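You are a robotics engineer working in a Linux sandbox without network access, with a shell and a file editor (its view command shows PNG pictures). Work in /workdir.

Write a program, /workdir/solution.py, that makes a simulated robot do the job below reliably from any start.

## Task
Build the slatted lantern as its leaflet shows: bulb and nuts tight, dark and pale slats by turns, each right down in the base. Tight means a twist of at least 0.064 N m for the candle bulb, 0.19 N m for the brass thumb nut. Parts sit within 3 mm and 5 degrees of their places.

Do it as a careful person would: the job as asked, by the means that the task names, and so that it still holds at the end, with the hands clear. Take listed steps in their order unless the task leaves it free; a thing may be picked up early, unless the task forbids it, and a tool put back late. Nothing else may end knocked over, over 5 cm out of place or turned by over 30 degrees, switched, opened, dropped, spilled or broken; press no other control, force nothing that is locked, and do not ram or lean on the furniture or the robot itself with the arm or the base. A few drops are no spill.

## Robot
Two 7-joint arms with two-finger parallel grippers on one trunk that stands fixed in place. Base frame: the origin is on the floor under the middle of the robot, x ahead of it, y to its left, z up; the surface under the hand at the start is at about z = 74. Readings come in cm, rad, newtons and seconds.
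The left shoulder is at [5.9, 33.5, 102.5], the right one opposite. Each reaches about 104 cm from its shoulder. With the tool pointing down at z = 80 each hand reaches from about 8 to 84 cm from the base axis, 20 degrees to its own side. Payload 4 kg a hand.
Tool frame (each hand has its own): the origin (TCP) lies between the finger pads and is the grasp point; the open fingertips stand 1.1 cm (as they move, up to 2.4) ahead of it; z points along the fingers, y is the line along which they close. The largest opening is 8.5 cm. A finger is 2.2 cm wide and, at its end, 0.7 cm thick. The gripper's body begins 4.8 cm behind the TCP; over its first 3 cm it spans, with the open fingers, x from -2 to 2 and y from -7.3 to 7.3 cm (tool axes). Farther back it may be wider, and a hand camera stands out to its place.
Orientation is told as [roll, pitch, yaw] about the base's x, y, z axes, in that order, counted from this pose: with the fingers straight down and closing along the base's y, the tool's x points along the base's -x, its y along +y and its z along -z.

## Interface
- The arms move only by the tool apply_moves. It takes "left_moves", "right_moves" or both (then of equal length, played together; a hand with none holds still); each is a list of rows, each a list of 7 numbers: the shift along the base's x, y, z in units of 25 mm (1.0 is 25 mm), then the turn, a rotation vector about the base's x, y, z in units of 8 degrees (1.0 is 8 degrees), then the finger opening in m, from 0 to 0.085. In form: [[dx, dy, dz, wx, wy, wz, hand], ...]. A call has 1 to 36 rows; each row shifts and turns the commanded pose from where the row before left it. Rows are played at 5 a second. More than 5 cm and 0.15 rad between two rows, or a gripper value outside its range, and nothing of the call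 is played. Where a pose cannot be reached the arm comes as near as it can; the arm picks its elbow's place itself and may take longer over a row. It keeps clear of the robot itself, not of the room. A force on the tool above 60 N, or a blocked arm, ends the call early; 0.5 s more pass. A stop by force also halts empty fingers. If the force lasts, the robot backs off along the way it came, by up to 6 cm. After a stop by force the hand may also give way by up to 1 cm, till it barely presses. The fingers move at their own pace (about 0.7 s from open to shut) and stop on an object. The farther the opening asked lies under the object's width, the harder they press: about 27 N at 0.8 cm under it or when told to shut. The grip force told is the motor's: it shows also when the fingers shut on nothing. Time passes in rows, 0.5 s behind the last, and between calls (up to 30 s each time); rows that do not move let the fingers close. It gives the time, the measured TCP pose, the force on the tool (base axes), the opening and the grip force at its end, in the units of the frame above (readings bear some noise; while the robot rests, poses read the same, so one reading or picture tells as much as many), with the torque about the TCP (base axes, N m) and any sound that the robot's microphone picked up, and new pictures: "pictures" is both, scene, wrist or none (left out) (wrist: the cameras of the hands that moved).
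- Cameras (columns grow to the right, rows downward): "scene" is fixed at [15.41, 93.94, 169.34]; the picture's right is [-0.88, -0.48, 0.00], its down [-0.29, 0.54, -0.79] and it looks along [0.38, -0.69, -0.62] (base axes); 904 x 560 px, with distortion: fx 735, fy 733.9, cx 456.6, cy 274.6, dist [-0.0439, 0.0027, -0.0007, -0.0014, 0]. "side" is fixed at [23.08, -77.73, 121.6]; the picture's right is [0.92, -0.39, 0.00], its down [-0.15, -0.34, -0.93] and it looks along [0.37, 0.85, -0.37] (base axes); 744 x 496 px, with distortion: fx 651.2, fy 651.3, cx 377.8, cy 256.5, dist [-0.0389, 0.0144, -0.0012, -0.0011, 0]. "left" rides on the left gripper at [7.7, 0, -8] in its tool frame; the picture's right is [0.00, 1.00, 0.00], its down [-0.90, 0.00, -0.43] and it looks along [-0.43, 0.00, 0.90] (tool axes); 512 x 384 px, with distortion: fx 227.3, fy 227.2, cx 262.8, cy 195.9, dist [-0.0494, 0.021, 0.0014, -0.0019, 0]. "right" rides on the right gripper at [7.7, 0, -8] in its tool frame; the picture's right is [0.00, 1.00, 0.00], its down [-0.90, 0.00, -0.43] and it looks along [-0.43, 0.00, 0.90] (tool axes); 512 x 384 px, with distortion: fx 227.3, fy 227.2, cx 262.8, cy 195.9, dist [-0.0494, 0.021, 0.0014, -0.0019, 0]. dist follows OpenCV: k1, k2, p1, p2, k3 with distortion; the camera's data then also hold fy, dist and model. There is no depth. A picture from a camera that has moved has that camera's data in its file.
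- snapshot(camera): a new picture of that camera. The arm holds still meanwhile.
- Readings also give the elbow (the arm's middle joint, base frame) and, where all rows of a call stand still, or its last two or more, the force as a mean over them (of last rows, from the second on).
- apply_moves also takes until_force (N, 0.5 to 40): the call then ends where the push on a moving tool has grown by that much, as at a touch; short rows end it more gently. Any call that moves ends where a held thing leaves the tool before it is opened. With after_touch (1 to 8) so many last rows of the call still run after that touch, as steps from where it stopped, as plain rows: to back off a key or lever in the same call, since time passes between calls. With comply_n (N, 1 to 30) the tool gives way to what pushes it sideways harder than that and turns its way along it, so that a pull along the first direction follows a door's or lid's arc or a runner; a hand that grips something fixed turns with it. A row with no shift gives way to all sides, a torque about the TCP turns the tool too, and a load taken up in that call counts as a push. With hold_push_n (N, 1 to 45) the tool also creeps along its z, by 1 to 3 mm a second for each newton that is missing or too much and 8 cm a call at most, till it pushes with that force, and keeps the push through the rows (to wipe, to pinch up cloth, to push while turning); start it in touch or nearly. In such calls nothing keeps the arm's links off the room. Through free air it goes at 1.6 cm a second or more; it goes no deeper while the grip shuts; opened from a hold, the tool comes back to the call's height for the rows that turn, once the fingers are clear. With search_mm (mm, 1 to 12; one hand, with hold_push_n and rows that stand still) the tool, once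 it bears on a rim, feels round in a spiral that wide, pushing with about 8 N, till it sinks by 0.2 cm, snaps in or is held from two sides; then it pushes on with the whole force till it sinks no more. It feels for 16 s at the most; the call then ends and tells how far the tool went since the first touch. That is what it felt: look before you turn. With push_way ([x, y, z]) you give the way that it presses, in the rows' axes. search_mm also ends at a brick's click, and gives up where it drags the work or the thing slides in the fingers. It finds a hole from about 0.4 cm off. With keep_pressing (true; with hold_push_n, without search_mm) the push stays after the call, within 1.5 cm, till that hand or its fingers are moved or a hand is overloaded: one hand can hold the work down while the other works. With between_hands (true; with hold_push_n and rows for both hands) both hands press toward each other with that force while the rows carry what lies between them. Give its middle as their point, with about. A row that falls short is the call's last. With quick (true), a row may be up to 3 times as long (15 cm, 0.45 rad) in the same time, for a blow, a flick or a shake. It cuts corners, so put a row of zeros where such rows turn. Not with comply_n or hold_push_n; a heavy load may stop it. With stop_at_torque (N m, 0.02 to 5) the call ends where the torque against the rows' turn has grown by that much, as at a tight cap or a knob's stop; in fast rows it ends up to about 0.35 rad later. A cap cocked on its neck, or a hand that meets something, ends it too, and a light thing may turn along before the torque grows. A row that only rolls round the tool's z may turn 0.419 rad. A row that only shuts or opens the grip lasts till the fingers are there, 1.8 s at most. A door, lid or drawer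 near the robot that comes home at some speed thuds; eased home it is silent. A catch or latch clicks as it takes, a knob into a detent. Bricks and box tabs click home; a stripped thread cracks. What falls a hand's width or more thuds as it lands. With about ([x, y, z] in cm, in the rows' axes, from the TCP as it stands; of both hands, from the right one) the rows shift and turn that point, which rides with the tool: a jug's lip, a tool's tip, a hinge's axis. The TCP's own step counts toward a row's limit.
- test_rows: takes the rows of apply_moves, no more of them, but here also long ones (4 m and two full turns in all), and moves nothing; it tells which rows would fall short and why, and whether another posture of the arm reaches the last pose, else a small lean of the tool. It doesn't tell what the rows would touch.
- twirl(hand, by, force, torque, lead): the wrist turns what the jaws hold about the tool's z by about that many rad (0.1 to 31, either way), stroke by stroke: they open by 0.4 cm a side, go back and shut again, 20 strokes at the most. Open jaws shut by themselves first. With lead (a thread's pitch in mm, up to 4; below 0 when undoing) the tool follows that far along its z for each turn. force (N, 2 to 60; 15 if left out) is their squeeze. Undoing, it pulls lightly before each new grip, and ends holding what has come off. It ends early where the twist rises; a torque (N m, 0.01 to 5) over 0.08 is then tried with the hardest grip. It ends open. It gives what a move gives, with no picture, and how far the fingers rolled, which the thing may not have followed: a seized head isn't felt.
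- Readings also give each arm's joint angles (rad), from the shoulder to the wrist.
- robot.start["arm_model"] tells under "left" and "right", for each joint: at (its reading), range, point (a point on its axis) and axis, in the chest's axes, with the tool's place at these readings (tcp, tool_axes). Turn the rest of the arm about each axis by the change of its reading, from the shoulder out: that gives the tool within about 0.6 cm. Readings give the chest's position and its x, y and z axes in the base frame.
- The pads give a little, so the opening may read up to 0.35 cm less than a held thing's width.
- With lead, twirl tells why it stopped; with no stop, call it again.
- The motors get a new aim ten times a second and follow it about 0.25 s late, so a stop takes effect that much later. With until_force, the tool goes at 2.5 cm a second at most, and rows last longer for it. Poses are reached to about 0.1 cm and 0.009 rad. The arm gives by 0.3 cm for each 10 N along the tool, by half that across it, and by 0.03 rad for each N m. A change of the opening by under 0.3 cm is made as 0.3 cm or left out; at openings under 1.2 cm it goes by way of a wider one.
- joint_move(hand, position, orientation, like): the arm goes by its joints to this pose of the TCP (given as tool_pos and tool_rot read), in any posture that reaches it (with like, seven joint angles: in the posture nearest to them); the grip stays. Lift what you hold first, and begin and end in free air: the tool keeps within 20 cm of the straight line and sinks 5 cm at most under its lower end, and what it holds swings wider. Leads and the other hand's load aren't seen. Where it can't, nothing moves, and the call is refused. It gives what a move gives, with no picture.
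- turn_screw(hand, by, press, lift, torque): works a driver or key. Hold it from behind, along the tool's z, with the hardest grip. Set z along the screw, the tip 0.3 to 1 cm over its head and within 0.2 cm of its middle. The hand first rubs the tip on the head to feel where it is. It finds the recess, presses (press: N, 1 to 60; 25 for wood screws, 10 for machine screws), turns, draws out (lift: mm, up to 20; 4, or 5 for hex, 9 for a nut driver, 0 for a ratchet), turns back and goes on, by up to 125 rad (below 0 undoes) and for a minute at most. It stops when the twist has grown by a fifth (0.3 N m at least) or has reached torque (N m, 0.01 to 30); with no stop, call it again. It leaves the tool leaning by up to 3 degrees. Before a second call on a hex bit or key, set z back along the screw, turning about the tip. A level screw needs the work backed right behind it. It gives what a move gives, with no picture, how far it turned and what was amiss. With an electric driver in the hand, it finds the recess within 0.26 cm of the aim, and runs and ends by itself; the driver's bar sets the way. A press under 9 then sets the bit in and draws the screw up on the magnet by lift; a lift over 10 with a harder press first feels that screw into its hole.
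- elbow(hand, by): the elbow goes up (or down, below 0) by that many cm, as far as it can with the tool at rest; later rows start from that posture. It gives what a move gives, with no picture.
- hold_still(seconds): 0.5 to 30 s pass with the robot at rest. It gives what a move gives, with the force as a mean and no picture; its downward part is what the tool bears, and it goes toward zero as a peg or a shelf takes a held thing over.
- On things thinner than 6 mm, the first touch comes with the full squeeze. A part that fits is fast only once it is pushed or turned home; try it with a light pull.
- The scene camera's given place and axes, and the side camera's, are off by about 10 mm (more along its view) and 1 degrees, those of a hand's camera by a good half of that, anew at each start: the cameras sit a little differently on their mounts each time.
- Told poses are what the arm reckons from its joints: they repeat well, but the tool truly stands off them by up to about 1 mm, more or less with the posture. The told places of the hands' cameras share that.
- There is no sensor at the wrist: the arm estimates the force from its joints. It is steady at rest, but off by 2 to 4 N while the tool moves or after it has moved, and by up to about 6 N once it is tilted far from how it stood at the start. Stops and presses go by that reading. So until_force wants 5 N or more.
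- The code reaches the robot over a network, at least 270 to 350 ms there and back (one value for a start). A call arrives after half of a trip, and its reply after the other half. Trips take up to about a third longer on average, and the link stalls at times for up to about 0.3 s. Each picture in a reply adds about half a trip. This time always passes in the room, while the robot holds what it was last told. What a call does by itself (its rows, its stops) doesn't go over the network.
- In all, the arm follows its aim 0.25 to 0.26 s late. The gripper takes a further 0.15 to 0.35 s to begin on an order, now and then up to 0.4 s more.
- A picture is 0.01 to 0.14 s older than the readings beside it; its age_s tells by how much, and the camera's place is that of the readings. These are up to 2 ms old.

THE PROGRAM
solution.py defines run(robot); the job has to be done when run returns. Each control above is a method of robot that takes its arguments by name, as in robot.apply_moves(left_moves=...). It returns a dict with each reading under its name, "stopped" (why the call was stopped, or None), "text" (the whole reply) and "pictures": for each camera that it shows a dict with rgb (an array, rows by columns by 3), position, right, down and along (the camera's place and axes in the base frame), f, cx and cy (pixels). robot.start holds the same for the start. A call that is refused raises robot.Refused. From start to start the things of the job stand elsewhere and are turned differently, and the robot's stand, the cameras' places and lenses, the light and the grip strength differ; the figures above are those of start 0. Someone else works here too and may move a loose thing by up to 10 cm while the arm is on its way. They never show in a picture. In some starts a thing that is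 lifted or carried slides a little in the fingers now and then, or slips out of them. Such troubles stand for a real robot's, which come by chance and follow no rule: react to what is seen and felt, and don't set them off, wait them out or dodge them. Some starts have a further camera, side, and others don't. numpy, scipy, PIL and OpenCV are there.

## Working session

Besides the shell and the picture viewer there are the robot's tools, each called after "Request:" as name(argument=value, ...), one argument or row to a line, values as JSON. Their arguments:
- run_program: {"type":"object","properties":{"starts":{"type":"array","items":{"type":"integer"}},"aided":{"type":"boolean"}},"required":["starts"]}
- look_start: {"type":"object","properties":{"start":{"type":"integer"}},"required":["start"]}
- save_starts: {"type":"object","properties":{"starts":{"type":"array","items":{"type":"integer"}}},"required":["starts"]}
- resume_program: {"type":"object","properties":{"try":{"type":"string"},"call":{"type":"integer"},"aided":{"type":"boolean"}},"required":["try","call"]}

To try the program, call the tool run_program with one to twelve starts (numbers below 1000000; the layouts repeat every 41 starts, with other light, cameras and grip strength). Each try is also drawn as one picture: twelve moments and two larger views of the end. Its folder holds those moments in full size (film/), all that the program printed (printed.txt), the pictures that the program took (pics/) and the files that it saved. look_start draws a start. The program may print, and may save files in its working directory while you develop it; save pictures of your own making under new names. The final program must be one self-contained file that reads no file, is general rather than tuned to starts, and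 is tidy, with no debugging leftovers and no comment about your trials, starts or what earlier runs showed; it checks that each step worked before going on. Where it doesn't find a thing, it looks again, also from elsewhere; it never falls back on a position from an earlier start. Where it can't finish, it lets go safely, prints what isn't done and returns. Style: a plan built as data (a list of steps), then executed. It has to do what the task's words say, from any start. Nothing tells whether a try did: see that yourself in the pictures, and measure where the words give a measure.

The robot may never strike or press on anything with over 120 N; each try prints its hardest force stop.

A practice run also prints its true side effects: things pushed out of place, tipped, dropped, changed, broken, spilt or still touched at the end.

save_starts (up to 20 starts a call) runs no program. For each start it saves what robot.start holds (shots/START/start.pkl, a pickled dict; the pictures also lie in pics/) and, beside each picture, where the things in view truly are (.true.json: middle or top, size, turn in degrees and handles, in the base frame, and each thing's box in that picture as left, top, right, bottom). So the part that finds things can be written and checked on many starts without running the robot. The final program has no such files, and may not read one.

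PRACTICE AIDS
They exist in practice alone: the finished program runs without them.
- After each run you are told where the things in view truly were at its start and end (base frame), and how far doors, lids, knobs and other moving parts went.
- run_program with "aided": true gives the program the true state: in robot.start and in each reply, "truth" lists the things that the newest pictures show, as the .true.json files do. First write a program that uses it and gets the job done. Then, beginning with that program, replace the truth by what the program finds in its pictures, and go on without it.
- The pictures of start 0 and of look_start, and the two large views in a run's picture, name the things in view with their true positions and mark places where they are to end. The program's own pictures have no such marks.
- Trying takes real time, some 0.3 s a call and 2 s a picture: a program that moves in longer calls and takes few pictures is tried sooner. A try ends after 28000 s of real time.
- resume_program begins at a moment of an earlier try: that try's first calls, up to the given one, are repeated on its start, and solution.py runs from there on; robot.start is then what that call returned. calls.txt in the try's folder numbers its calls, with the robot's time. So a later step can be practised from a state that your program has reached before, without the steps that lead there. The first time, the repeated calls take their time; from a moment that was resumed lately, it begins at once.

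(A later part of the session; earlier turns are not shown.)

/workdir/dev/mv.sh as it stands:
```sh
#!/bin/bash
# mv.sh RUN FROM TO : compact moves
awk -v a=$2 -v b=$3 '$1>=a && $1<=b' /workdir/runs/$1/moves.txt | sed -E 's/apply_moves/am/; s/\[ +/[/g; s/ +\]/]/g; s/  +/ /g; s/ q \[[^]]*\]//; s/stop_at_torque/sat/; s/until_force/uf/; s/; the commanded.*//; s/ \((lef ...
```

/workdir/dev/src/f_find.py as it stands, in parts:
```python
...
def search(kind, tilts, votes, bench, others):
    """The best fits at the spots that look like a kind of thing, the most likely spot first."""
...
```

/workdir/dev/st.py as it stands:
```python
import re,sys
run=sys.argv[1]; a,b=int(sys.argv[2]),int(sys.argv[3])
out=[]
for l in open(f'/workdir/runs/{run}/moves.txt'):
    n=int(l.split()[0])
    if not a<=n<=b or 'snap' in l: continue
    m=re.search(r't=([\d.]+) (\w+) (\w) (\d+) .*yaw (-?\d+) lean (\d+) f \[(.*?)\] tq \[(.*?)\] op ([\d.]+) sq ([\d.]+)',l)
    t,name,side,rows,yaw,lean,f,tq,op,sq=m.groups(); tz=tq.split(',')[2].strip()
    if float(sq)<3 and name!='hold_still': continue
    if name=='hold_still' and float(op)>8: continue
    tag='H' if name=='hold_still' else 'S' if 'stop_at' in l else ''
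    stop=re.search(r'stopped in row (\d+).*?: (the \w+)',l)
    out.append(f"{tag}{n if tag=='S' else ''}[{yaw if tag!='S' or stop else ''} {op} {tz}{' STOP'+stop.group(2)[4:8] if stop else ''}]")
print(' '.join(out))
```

```bash
cd /workdir/dev; f() { ./lg $1 $2 $3 | grep -E "STEP|pick|lower|slat into|RECOVER|nut onto" | sed -E 's/ op .* TOUCH/ T/; s/ op 0.*//; s/ miss/ m/' | cut -c1-110; }; f 016_start12 18 26; f 016_start13 18 26
```

```text
STEP 18 call 957 t=2314.8 real 5606: dark slat into the far side
 pick 957 left [54.56 -15.84 93.48] yaw 2 lean 67 open 2.3 cost 2.87
 lower 973 short -0.05 m [0.07 -0.04] f [-0.9 -3.6 2.7]
STEP 19 call 979 t=2368.7 real 5714: dark slat into the left side
 pick 979 right [63.42 -25.78 94.51] yaw 1 lean 45 open 2.3 cost 1.83
 lower 1002 short 0.20 m [0.08 -0.01] f [-1.3 -1.3 1.5] T
STEP 20 call 1008 t=2428.7 real 5849: dark slat into the right side
 pick 1008 right [55.02 -25.74 94.93] yaw 1 lean 25 open 2.3 cost 0.89
 lower 1022 short 0.22 m [0.06 -0.01] f [-1.2 -1.4 6.]
 lower 1027 short 0.30 m [0.04 0.14] f [-1.4 -0.8 -1.2] T
 lower 1031 short 0.35 m [-0.16 0.14] f [5.5 5.7 14.7]
dark slat into the right side: the right arm stopped: the arm fell short
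 RECOVER 1037
 lower 1050 short 0.32 m [0.07 0.04] f [-1.8 -1.4 -1.5] T
 lower 1058 short 0.32 m [0.05 0.03] f [1. -3.3 6.3]
STEP 21 call 1064 t=2542.6 real 6242: dark slat into the near side
 pick 1064 right [63.66 -30.76 94.77] yaw 0 lean 35 open 2.3 cost 1.66
 lower 1084 short 0.26 m [0.01 -0.04] f [-2. 0.9 -0.3] T
STEP 22 call 1090 t=2600.8 real 6353: pale slat into the far side
 pick 1090 right [63.56 -15.83 93.5] yaw 2 lean 67 open 2.3 cost 2.59
 lower 1107 short 0.41 m [-0.07 0.17] f [-0.6 0.9 1.5] T
 lower 1114 short 0.45 m [0.14 0.04] f [-3.9 -2.4 8.4]
 lower 1118 short 0.21 m [0.21 0.18] f [0.3 0.4 6.4]
STEP 23 call 1124 t=2677.9 real 6601: pale slat into the left side
 pick 1124 right [64. -21.34 94.68] yaw 1 lean 34 open 2.3 cost 1.78
 lower 1145 short 0.07 m [0.1 0.07] f [-1.9 2.9 3.1]
STEP 24 call 1151 t=2737.3 real 6730: pale slat into the right side
 pick 1151 right [55.46 -21.32 94.16] yaw 1 lean 24 open 2.3 cost 1.09
 lower 1171 short -0.35 m [-0.04 0.04] f [-0.5 0.8 -1.1]
STEP 25 call 1177 t=2778.1 real 6812: pale slat into the near side
 pick 1177 right [55.17 -31.34 94.22] yaw 1 lean 25 open 2.3 cost 1.71
pale slat into the near side: the right arm stopped: stopped in row 6 (right hand): the held thing left the to
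 RECOVER 1183
pale slat into the near side: the pale slat cannot be taken as it lies
 RECOVER 1209
pale slat into the near side: the pale slat cannot be taken as it lies
 RECOVER 1234
pale slat into the near side: the pale slat cannot be taken as it lies
STEP 26 call 1260 t=2941.0 real 7013: let go
STEP 18 call 907 t=2255.7 real 6142: dark slat into the far side
 pick 907 left [54.59 -10.67 93.52] yaw 1 lean 67 open 2.3 cost 2.57
 lower 924 short 0.18 m [0.07 -0.08] f [-0.1 -5.3 0.7] T
STEP 19 call 930 t=2317.0 real 6268: dark slat into the left side
 pick 930 left [54.72 -20.62 94.78] yaw 1 lean 35 open 2.3 cost 2.37
 lower 948 short 1.49 m [0.12 0.02] f [-0.9 -0.9 1.7] T
 lower 952 short -0.00 m [0.12 -0.01] f [-2.1 -1.4 6.5]
STEP 20 call 958 t=2376.2 real 6399: dark slat into the right side
 pick 958 right [63.71 -20.67 94.76] yaw 2 lean 35 open 2.3 cost 1.12
 lower 978 short 0.11 m [0.07 -0.02] f [1.9 0.5 -0.1] T
STEP 21 call 984 t=2432.8 real 6505: dark slat into the near side
 pick 984 right [63.43 -25.68 94.53] yaw 2 lean 45 open 2.3 cost 2.18
 lower 1011 short 0.20 m [-0.05 0.07] f [0.5 -0.6 -0.5] T
STEP 22 call 1017 t=2494.9 real 6635: pale slat into the far side
 pick 1017 right [63.55 -10.68 93.49] yaw 2 lean 67 open 2.3 cost 3.80
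 lower 1032 short 0.31 m [0.08 -0.03] f [1. -0.1 3.6]
 lower 1038 short 0.35 m [0.08 0.07] f [2.3 -1.3 2.2]
 lower 1042 short -0.06 m [0.11 0.21] f [-1.8 6.1 7.1]
pale slat into the far side: the right arm stopped: the arm fell short
 RECOVER 1046
STEP 23 call 1073 t=2615.7 real 6997: pale slat into the left side
 pick 1073 left [55.35 -15.62 94.25] yaw 1 lean 25 open 2.3 cost 1.84
 lower 1087 short 0.19 m [0.12 0.12] f [-0.5 0.6 1.2] T
STEP 24 call 1093 t=2660.1 real 7102: pale slat into the right side
 pick 1093 right [64.09 -15.66 94.08] yaw 1 lean 35 open 2.3 cost 1.20
 lower 1109 short 0.16 m [0.03 0.09] f [1.7 1.4 5.2]
 lower 1117 short 0.76 m [0.07 0.15] f [0.2 1.9 1.1] T
 lower 1121 short 0.50 m [0.31 0.] f [-6. -3. 14.3]
 lower 1129 short 0.55 m [0.44 -0.07] f [-6.1 -4.4 5.]
 lower 1133 short 0.21 m [-0.69 -0.26] f [10.3 8. 10.3]
pale slat into the right side: the right arm stopped: the arm fell short
 RECOVER 1137
STEP 25 call 1164 t=2807.6 real 7604: pale slat into the near side
 pick 1164 right [54.73 -26.17 94.76] yaw -1 lean 35 open 2.3 cost 1.81
 lower 1182 short -0.16 m [0.1 0.08] f [2. -1.2 0.3]
STEP 26 call 1188 t=2855.0 real 7713: hands clear
```

```bash
cd /workdir/dev; for r in "016_start13 251 350" "016_start13 374 507"  "016_start13 529 738" "016_start15 613 702"; do echo "== $r"; python st.py $r | sed -E 's/H\[-?(30|[0-9]+) 8[^]]*\]//g; s/\[-?[0-9]+ /[/g; s/\[ /[/g; s/STOPtorq/!/g; s/2\.([0-9]+) /\1 /g; s/0\././g'; done; ./mv.sh 016_start13 533 538
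```

```text
== 016_start13 251 350
S256[53 .04] S259[53 -.17] S262[53 .06] S265[53 -.12] S268[53 .18] S271[53 .02] S274[53 -.08] S277[53 -.06 !] H[3.36 .0] [39 -.02] [39 -.04] [39 .09] [39 .06] [39 .03] [39 .06] [39 .0] [39 -.23] [39 -.04] [39 -.1] [36 .14] [36 -.03] [36 -.06] [36 -.02] [36 .09] [36 .15] [36 .1] [36 .11] [36 .13] [36 .02] [36 .24] H[36 .21] S304[53 -.06] S307[53 .03] S310[53 .08] S313[53 .08] S316[53 .04] S319[53 .09] S322[49 -.14] S325[49 .08] S328[56 .04 !] H[3.29 .1] [53 .09] [49 -.03] [39 .09] [39 .02] [36 .17] [36 .29] [36 .18] [36 .22] [36 .16] [36 .26] [36 .33] [39 .33] [39 .09] [43 .44] H[43 .37] H[3.29 .04]
== 016_start13 374 507
S380[53 .27] S383[53 .09 !] H[3.33 .16] [43 .1] [43 .02] [39 -.13] [39 .04] [39 -.05] [39 .03] [39 .04] [39 .11] [39 -.01] [39 .11] [39 .12] [39 .07] [39 .16] [39 .04] [36 .05] [36 .27] [36 .13] [36 .22] [36 .18] [36 .32] [36 .02] S409[53 .06] S412[53 .15] S415[53 .15] S418[49 .05] S421[49 .14 !] H[3.29 -.17] [49 -.2] [49 .01] [49 -.05] [49 .03] [49 .07] H[49 .06] [43 .0] [39 -.03] [39 -.01] [39 .12] H[39 .12] H[3.33 .11] S438[53 .25] S441[53 .13] S444[53 .23] S447[49 -.01] S453[36 .1] S456[36 .05] S459[36 .07] S462[36 .17] S465[36 -.08] S468[53 .17 !] H[3.36 -.15] [36 -.19] [39 .03] [43 .22] H[43 .13] H[3.36 .03] S478[39 .07] S481[39 -.11] S484[39 -.15] S487[39 .05] S490[39 .02 !] H[3.36 -.01] [39 -.03] [36 .19] [43 .2] [49 .21] [53 .2] [53 .1] [56 .2] [56 .2] [56 .27] H[56 .31] H[3.29 -.04]
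== 016_start13 529 738
S533[36 .14] S536[36 .03] S539[36 .13] S542[36 .01] S545[36 .07] S548[36 -.07] S551[36 .16] S554[56 .07] S557[53 .08 !] H[3.36 -.09] [56 -.14] [53 .1] [49 .11] [43 .01] [39 .19] H[39 .11] [36 .17] H[36 .03] [43 .21] H[43 .13] [49 .26] H[49 .16] [53 .37] H[53 .28] H[3.33 .13] S577[56 .29] S580[56 .08] S612[43 .05 !] H[3.36 .18] [56 .2] [53 .09] [53 .19] [49 .07] [39 -.16] [36 .24] [39 .27] [49 .22] [49 .28] [53 .18] [56 .18] [56 .25] [56 .08] [53 .17] [53 .09] [49 .09] [43 -.17] [36 .23] [39 .36] [43 .35] [49 .3] S638[56 .02 !] H[3.29 .08] [56 -.06] [53 .25] [53 -.02] [49 .04] [43 .13] [36 .2] [39 .24] [43 .25] [49 .33] H[49 .22] [53 .3] [56 .3] [56 .26] [56 .23] [53 .14] [53 .06] [49 .05] [43 .14] [39 -.19] [39 .24] [43 .31] [49 .0] S665[53 -.07 !] H[3.33 .04] [56 .07] [56 .02] [53 .04] [49 .12] [43 .05] [39 .04] [36 .29] H[39 .1] [43 .46] H[43 .32] H[3.36 .14] S681[56 .25] S684[56 .24] S687[39 .04 !] H[3.33 .08] [56 .16] [56 .19] [53 .21] [49 -.03] [43 .08] [39 -.11] [36 .16] [43 .33] H[43 .27] [49 .25] [53 .3] [53 .34] H[53 .25] [56 .19] [56 .01] [56 .16] [53 .35] H[53 .26] [53 .14] [49 -.04] [39 .1] [36 .24] [39 .27] [43 .2] S716[56 .24] S719[49 .04 !] H[3.33 -.02] [56 -.05] [56 .1] [53 .13] [53 .2] [49 -.04] [43 .0] [36 .1] [39 .29] H[39 .17] [43 .21] [49 .36] H[49 .35] H[3.33 .05]
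== 016_start15 613 702
S619[52 -.05] S622[48 .0] S625[4 .11] S628[36 .1] S631[36 .09] S634[36 -.05] S637[36 .06] S640[36 .01] S643[36 .0] S646[36 -.01] S649[36 .07] S652[36 -.12] S655[36 -.03] S658[36 -.04] S661[36 .05] S664[52 -.01] S667[56 .13 !] H[3.28 .06] [52 .06] [52 .18] [52 .31] H[52 .21] [56 .2] [56 .13] [56 .1] [52 .02] [52 -.04] [48 .09] [44 .07] [36 .16] [36 .36] H[36 .23] [36 .27] [4 .3] H[4 .15] [44 .33] H[44 .3] [48 .31] H[48 .21] [52 .34] H[52 .26] [56 .39] H[56 .29] [56 .28] [56 .23] [52 .26] H[3.36 -.12]
533 t=1397.4 am l 22 {'sat': 0.33} [61.21 16.89 94.52] yaw -15 lean 0 f [-2.4 -1.1 0.5] tq [0.12 -0.19 0.14] op 2.36 sq 4.1 
534 t=1404.6 am l 23 [61.09 16.88 94.51] yaw -60 lean 0 f [0.5 0.2 -0.3] tq [-0.16 0.17 -0.01] op 3.33 sq 0.1 
535 t=1405.8 am l 2 [61.1 16.9 94.48] yaw -60 lean 0 f [0.6 0.0 0.0] tq [-0.15 0.23 0.01] op 3.33 sq 0.0 
536 t=1418.2 am l 22 {'sat': 0.33} [61.21 16.89 94.52] yaw -15 lean 0 f [-1.0 -0.9 -0.2] tq [-0.01 -0.16 0.03] op 2.36 sq 3.8 
537 t=1425.2 am l 23 [61.16 16.9 94.56] yaw -60 lean 0 f [-0.9 0.4 -1.1] tq [-0.15 0.02 -0.13] op 3.33 sq 0.0 
538 t=1426.4 am l 2 [61.17 16.91 94.56] yaw -60 lean 0 f [-0.8 0.5 -1.2] tq [-0.15 0.01 -0.12] op 3.33 sq 0.0 
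```

```bash
cd /workdir/dev; cat > sq.py <<'EOF'
import re,glob,collections,numpy as np
for f in sorted(glob.glob('/workdir/runs/01[456]*/moves.txt')):
    D=collections.defaultdict(list)
    for l in open(f):
        m=re.search(r' (l|r) \d+ .*op ([\d.]+) sq ([\d.]+)',l)
        if m and float(m[3])>2: D[('S' if 'stop_at' in l else '')+m[1]+'%.2f'%float(m[2])].append(float(m[3]))
    print(f.split('/')[3],' '.join(f'{k}:{np.median(v):.0f}' for k,v in sorted(D.items()) if len(v)>3))
EOF
python sq.py; grep -h "twirl\|^ *$" ../runs/016_start13/moves.txt | cut -c1-60; sed -n '62,68p' ../runs/016_start13/calls.txt | cut -c1-150; cat ../runs/016_start13/pics/000_scene.json | head -30 >/dev/null; ls ../runs/016_start13/ | grep -v "sight\|state"
```

```text
014_start10 
014_start11 l1.48:18 l1.51:21 l5.01:20 l5.63:22 r3.47:21
014_start4 l1.48:18 l1.51:20 l4.93:25 l5.63:22 r3.47:21
014_start5 l1.48:22 l1.52:23 l1.56:23 l3.50:27 l5.02:22 l5.59:23
015_start10 l1.51:36 l1.59:35 l4.97:44 r3.48:44 r5.67:44
015_start12 l1.54:22 l1.60:26 l2.37:24 l3.49:24 l4.99:24 l5.70:26
015_start13 l1.52:15 l1.56:15 l1.60:17 l2.39:19 l2.49:18 l3.48:16 l4.96:19 l5.64:17
015_start9 l1.47:22 l1.51:24 l1.55:23 l5.00:29 l5.67:27 r3.49:29
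016_start12 Sl2.37:17 Sl2.43:16 Sl2.50:18 Sl2.53:17 Sl2.56:17 l0.48:27 l1.54:23 l1.57:24 l2.37:29 l2.40:29 l2.43:26 l2.50:28 l2.53:27 l2.56:30 l3.49:30 l4.96:29 l5.70:26 r0.48:27 r0.51:27 r2.37:25
016_start13 Sl2.36:4 Sl2.39:17 Sl2.43:18 Sl2.49:18 Sl2.53:19 Sl2.56:19 l0.47:18 l1.52:17 l1.56:17 l1.60:16 l2.36:17 l2.39:17 l2.43:18 l2.49:18 l2.53:20 l2.56:20 l3.48:16 l4.96:16 l5.64:17 r0.47:18 r0.51:18 r2.49:18
016_start15 Sl2.36:4 Sl2.56:21 Sr2.36:4 l1.52:17 l1.56:18 l2.36:18 l2.40:18 l2.44:19 l2.48:20 l2.52:20 l2.56:21 l3.48:22 l4.96:21 l5.60:18 r2.36:19 r2.52:21 r2.56:22 r3.48:18
016_start9 Sl2.35:18 Sl2.39:17 Sl2.44:17 Sl2.48:18 Sl2.52:17 Sl2.56:18 Sr2.35:17 Sr2.39:16 Sr2.44:16 Sr2.48:17 Sr2.52:17 l1.51:24 l2.35:25 l2.39:25 l2.44:26 l2.48:27 l2.52:28 l2.56:29 l3.49:29 l5.00:30 l5.67:27 r0.48:27 r0.53:27 r2.35:25 r2.39:26 r2.44:27 r2.48:28 r2.52:29 r2.56:28 r3.49:24
64 t=202.0 twirl l 0 {'hand': 'left', 'by': 24, 'force': 15,
65 t=255.1 twirl l 0 {'hand': 'left', 'by': 24, 'force': 15,
66 t=273.9 twirl l 0 {'hand': 'left', 'by': 24, 'force': 15,
62 138.5 s snapshot
63 139.0 s snapshot
64 202.0 s twirl
65 255.1 s twirl
66 273.9 s twirl
67 275.9 s apply_moves
68 276.2 s snapshot
calls.txt
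film
film.png
log.txt
moves.txt
pics
printed.txt
solution.py
```

```bash
cd /workdir/dev; cat sub.py; cat stub.py; cat off.py; cat truthbench.py; cp -r src src_016
```

```text
def sub(f,a,b):
    f='/workdir/dev/'+f; s=open(f).read(); assert s.count(a)==1,(f,a,s.count(a)); open(f,'w').write(s.replace(a,b))
def cut(f,a,b,new):
    f='/workdir/dev/'+f; s=open(f).read(); i=s.index(a); j=s.index(b,i+1) if b else len(s); open(f,'w').write(s[:i]+new+s[j:])
# kinematic dry run of the plan on saved surveys
exec(open("off.py").read())
import types,copy
class Refused(Exception): pass
class Fake:
    Refused=Refused
    def __init__(s,start):
        s.start=start; s.t=0; s.calls=0; s.pics=0; s.strokes=0
    def bind(s,cell):
        s.cell=cell; s.T={a.side:a.tool.copy() for a in cell.arms}; s.op={a.side:8.5 for a in cell.arms}; s.sq={a.side:0 for a in cell.arms}; s.q={a.side:a.joints[6] for a in cell.arms}
    def reply(s,stopped=None,text=''):
        r={'stopped':stopped,'text':text,'time':s.t,'fingers rolled':0.1}; s.calls+=1; s.t+=0.85
        for a in s.cell.arms:
            T=s.T[a.side]; j=np.zeros(7); j[6]=min(s.q[a.side],3.05)
            for k,v in dict(tool_pos=T[:3,3],tool_rot=Rotation.from_matrix(T[:3,:3]@DOWN).as_euler('xyz'),contact_force=[0,0,0],torque=[0,0,0],opening=s.op[a.side],finger_force=s.sq[a.side],elbow=a.elbow_for(T)).items(): r[f'{a.side}_{k}']=v
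            r[f'{a.side}_joint angles']=j
        return r
    def apply_moves(s,left_moves=None,right_moves=None,**o):
        for a,rows in zip(s.cell.arms,(left_moves,right_moves)):
            if rows is None: continue
            assert 1<=len(rows)<=36
            for r in rows:
                T=s.T[a.side]; d=np.array(r[:3])*2.5; w=np.array(r[3:6])*8*DEG
                rolls=length(d)<0.01 and length(np.cross(w,T[:3,2]))<1e-4
                assert length(d)<=5.001 and length(w)<=(0.419 if rolls else 0.1501),(d,w)
                T=s.T[a.side]=pose(T[:3,3]+d,turn(w)@T[:3,:3]); s.t+=max(0.2,length(w)/1.1,length(d)/2.5 if 'until_force' in o else 0)/(2 if left_moves and right_moves else 1)
                s.q[a.side]+=wrap(a.wrist_joints(T)[1]-s.q[a.side])
                if a.stretch(T)>73.3 or not -3.1<s.q[a.side]<3.55: print('   !! reach',a.side,desc(T),round(a.stretch(T),1),round(s.q[a.side],2))
                g=r[6]*100
                if length(d)+length(w)==0 and g<s.op[a.side]-0.3 and not s.sq[a.side]: s.op[a.side]=g+SQUEEZE; s.sq[a.side]=20; s.t+=1
                elif not s.sq[a.side] or g>s.op[a.side]: s.op[a.side]=g; s.sq[a.side]=0
                b=s.cell.other(a)
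                if s.cell.bench and rb(a,[T],b,s.T[b.side])<0.5: print('   !! arms close',a.side,desc(T),desc(s.T[b.side]))
        if 'stop_at_torque' in o:
            s.strokes+=sum(length(np.array(r[3:6]))*8*DEG for r in (left_moves or right_moves))
            if s.strokes>36: s.strokes=0; return s.reply('torque')
        return s.reply()
    def hold_still(s,seconds): s.t+=seconds; return s.reply()
    def twirl(s,hand,**o): s.t+=90; s.sq[hand]=0; s.op[hand]=4.3; return s.reply('x','torque asked for')
rb=room_between
def sight(self,part,arms,*a,**k):
    self.robot.pics+=len(arms); self.robot.t+=0.5*len(arms)
    if self.carrier() and part is self.carrier().held.part and len(arms)>1 and VERB: print('      sight',[desc(a.tool) for a in arms])
    return types.SimpleNamespace(merit=lambda:0.8,seen=1)
Cell.sight=sight
tighten=lambda *a:True
VERB=False
KINDS.update({k.name:k for k in (NUT,RACK,HOLDER,BASE)})
def bench_of(run):
    tb=truth_bench(truth_of_run(run)); lan,parts=pickle.load(open(f'cache/{run}.pkl','rb'))
    b=Bench(lan[2,3]-2.4,lan,tb.mat.at(pose((0,0,lan[2,3]-77.6)))); (near,right,_),(far,left,_)=b.mat.extent()
    b.surroundings=[box((near - 4.5, far + 30), (right - 3, left + 3), (0, b.floor - MAT_THICKNESS)),bar((far + 3.3, 0, b.floor - 1.5), (far + 18.3, 0, b.floor + 26), 1, 70)]
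    for n,p in parts:
        k=KINDS[n]
        if k in KIT: b.parts.append(Part(k,p)); b.surroundings+=[s.at(p) for s in k.stand]
        else: b.fixtures.append(Part(k,p,seat=p))
    return b
_pick=pick
def pick(cell,tr):
    print('    pick',tr.arm.side,desc(tr.pick),'held',desc(inverse(tr.held.offset)),'open',tr.opening,'cost %.2f'%tr.cost); _pick(cell,tr)
_ins=insert
def insert(cell,arm,seat):
    _ins(cell,arm,seat); print('    put ',desc(arm.tool),'| watch',desc(cell.other(arm).tool))
    arm.held.part.place=seat.goal(cell.bench)
_bs=best_stroke
def best_stroke(*a):
    arm,st=_bs(*a); print('    stroke',arm and arm.side,len(st)-1,st and desc(st[0])); return arm,st
_bsh=best_shove
def best_shove(arms,b,part):
    arm,path=_bsh(arms,b,part); print('    shove',arm and (arm.side,desc(path[0]),(path[-1]-path[0])[:3,3]))
    if arm: d=(path[-1]-path[0])[:3,3]; part.after=shifted(part.place,d-1.3*unit(d))
    return arm,path
def survey(self):
    for p in self.bench.parts:
        if hasattr(p,'after'): p.place=p.after; del p.after
    for a in self.arms: a.set_grip(8.5)
Cell.survey=survey
def dry(run,skip_bulb=False,only=None):
    s=int(run.split('start')[1]); r=Fake(pickle.load(open(f'/workdir/shots/{s%41%40}/start.pkl','rb'))); cell=Cell(r); r.bind(cell); cell.bench=bench_of(run); cell.surveys=2
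    if skip_bulb: cell.bench.all(BULB)[0].place=cell.bench.all(HOLDER)[0].place@pose(.3*Z)
    print('=====',run,cell.bench.lantern[:3,3])
    for st in make_plan()[1:only]:
        t0=time.time(); t1=r.t; print(' ',st.title)
        try: st.action(cell,st.seat)
        except Trouble as e: print('  TROUBLE',e); return
        print(f'      cpu {time.time()-t0:.1f} sim {r.t-t1:.0f}',flush=True)
    print('TOTAL',round(r.t),r.calls,r.pics)
if __name__=='__main__':
    for run in RUNS:
        if run.split('start')[1] in sys.argv[1:]: dry(run,'skip' in sys.argv,4 if 'bulb' in sys.argv else None)
import pickle,sys,json,glob,time,os
for f in sorted(glob.glob('/workdir/dev/src/[a-z]_*.py')): exec(compile(open(f).read(),f,'exec'))
exec(open('/workdir/dev/truthbench.py').read())
from PIL import Image, ImageDraw
np.set_printoptions(precision=2,suppress=True,linewidth=200)
def things(s):
    th={}
    for f in glob.glob(f'/workdir/shots/{s%41}/pics/*.true.json'):
        for t in json.load(open(f))['things']: th[(t['name'],tuple(t['centre']))]=t
    return list(th.values())
def loadview(f,lens=np.eye(4),opening=8.5):
    f=f.replace('.png',''); d=json.load(open(f+'.json')); d['rgb']=np.array(Image.open(f+'.png').convert('RGB'))
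    v=View(d,lens); v.name=f; v.opening=opening; rescreen(v); return v
def rescreen(v):
    tool=v.told@inverse(CAMERA_MOUNT); v.screens=[s.at(tool) for s,_ in hand_solids(v.opening)[:14]]
def survey(run):
    out=[];L={}
    for side in ('left','right'):
        V=[loadview(f) for f in sorted(glob.glob(f'/workdir/runs/{run}/pics/*_{side}.png'))[1:8]]
        c=f'/workdir/dev/cache/{run}_{side}.npy'
        if os.path.exists(c): e=np.load(c); e=e if e.ndim==2 else pose(e[:3],turn(e[3:]))
        else: e=calibrate(V); np.save(c,e)
        for v in V: v.place=v.told@e
        for v in V: v.side=side
        out+=V;L[side]=e
    return out,L
def overlay(view,items,zoom=4,pad=12,solids=(),size=None):
    P=[]
    for kind,place in items:
        t=Trace(kind,place,view,solids)
        if len(t.points): P.append(t.laid(place)[1])
    if not P: return None
    P=np.vstack(P); lo=np.floor(P.min(0)-pad).astype(int); hi=np.ceil(P.max(0)+pad).astype(int)
    if size: zoom=size/(hi-lo).max()
    im=Image.fromarray(view.rgb).crop((*lo,*hi)); im=im.resize((int(im.width*zoom),int(im.height*zoom)),Image.BICUBIC); d=ImageDraw.Draw(im)
    for p in (P-lo+0.5)*zoom: d.rectangle([p[0]-.6,p[1]-.6,p[0]+.6,p[1]+.6],fill=(255,0,0))
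    return im
def sheet(ims,out,cols):
    ims=[i for i in ims if i is not None]
    w=max(i.width for i in ims);h=max(i.height for i in ims)
    W=Image.new('RGB',(cols*w,((len(ims)+cols-1)//cols)*h))
    for k,i in enumerate(ims):W.paste(i,((k%cols)*w,(k//cols)*h))
    W.save('/workdir/v/'+out)
def desc(T):
    s,y=swing_and_yaw(T[:3,:3]); return f'{T[:3,3].round(1)} yaw {y/DEG:.0f} lean {length(s)/DEG:.0f}'
RUNS=[f'006_start{s}' for s in (0,6,19,22)]+[f'013_start{s}' for s in (42,43,48,51,52,54,62,66,74,76,80,81)]
def truth_of_run(run):
    return things(int(run.split('start')[1]))
T81=[('brass collar',(51.7,32.1,75.9),0,0),('opal shade',(67.2,20.1,80.7),0,0),('candle bulb',(65.7,-14.3,77.0),71,98)]
_things=things
def things(s):
    if s%41!=40: return _things(s)
    return [t for t in _things(4) if t['name'] not in [n for n,*_ in T81]]+[dict(name=n,centre=list(c),yaw=y,tilt=t) for n,c,y,t in T81]
def survey2(run):
    V,L=survey(run)
    for W in (V[:7],V[7:]):
        m=mat_colour(W,75)
        for v in W: v.white=m
    return V,L

def vec(T): return np.r_[T[:3,3],turn_vector(T[:3,:3])/DEG]
def survey3(run):
    V,L=survey2(run); M=np.load(f'/workdir/dev/cache/{run}_true.npy')
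    for k,v in enumerate(V): v.place=v.told@M[k//7]
    return V
def agree(kind,place,views,solids,reach=3,sig=1.3):
    a=w=0
    for t in traces(kind,place,views,solids):
        _,px,n=t.laid(place); o,s=t.match(px,n,reach); a+=(t.weight*s*np.exp(-(o/sig)**2)).sum(); w+=t.weight.sum()
    return a/(w+1e-6)
def csearch(f,p,steps,rounds=3):
    p=dict(p); best=f(p)
    for r in range(rounds):
        for k in steps:
            for d in (1,-1):
                while True:
                    q=dict(p); q[k]+=d*steps[k]/2**r; v=f(q)
                    if v>best: best,p=v,q
                    else: break
        print({k:round(float(v),3) for k,v in p.items()},round(best,3),flush=True)
    return p
KINDS={k.name:k for k in (COLLAR,BULB,SHADE,SLEEVE,FRAME,DARK_SLAT,PALE_SLAT)}
def truth_bench(things,nuts=()):
    dy=[t for t in things if t['name']=='top frame'][0]['centre'][1]-33
    b=Bench(75.2,pose((67,1+dy,77.6)),box((51,84),(-42+dy,44+dy),(74.2,75.2)))
    b.surroundings=[box((47,110),(-44.5+dy,46.5+dy),(60,74.2)),bar((87,1+dy,73.5),(102,1+dy,101),1,21)]
    b.fixtures=[Part(BASE,b.lantern),Part(HOLDER,pose((61.5,-13.5+dy,75.2)))]+[Part(RACK,pose((x,-29+dy,75.2),QUARTERS[1])) for x in (56,65)]
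    for t in things:
        k=KINDS[t['name']]; c=np.array(t['centre'])
        R=turn(t['yaw']*DEG*Z)
        if t['tilt']>5: R=turn(t['yaw']*DEG*Z)@turn(t['tilt']*DEG*Y)
        b.parts.append(Part(k,pose(c-R[:,2]*k.height/2,R)))
    for n in nuts: b.parts.append(Part(NUT,pose(n)))
    return b
```

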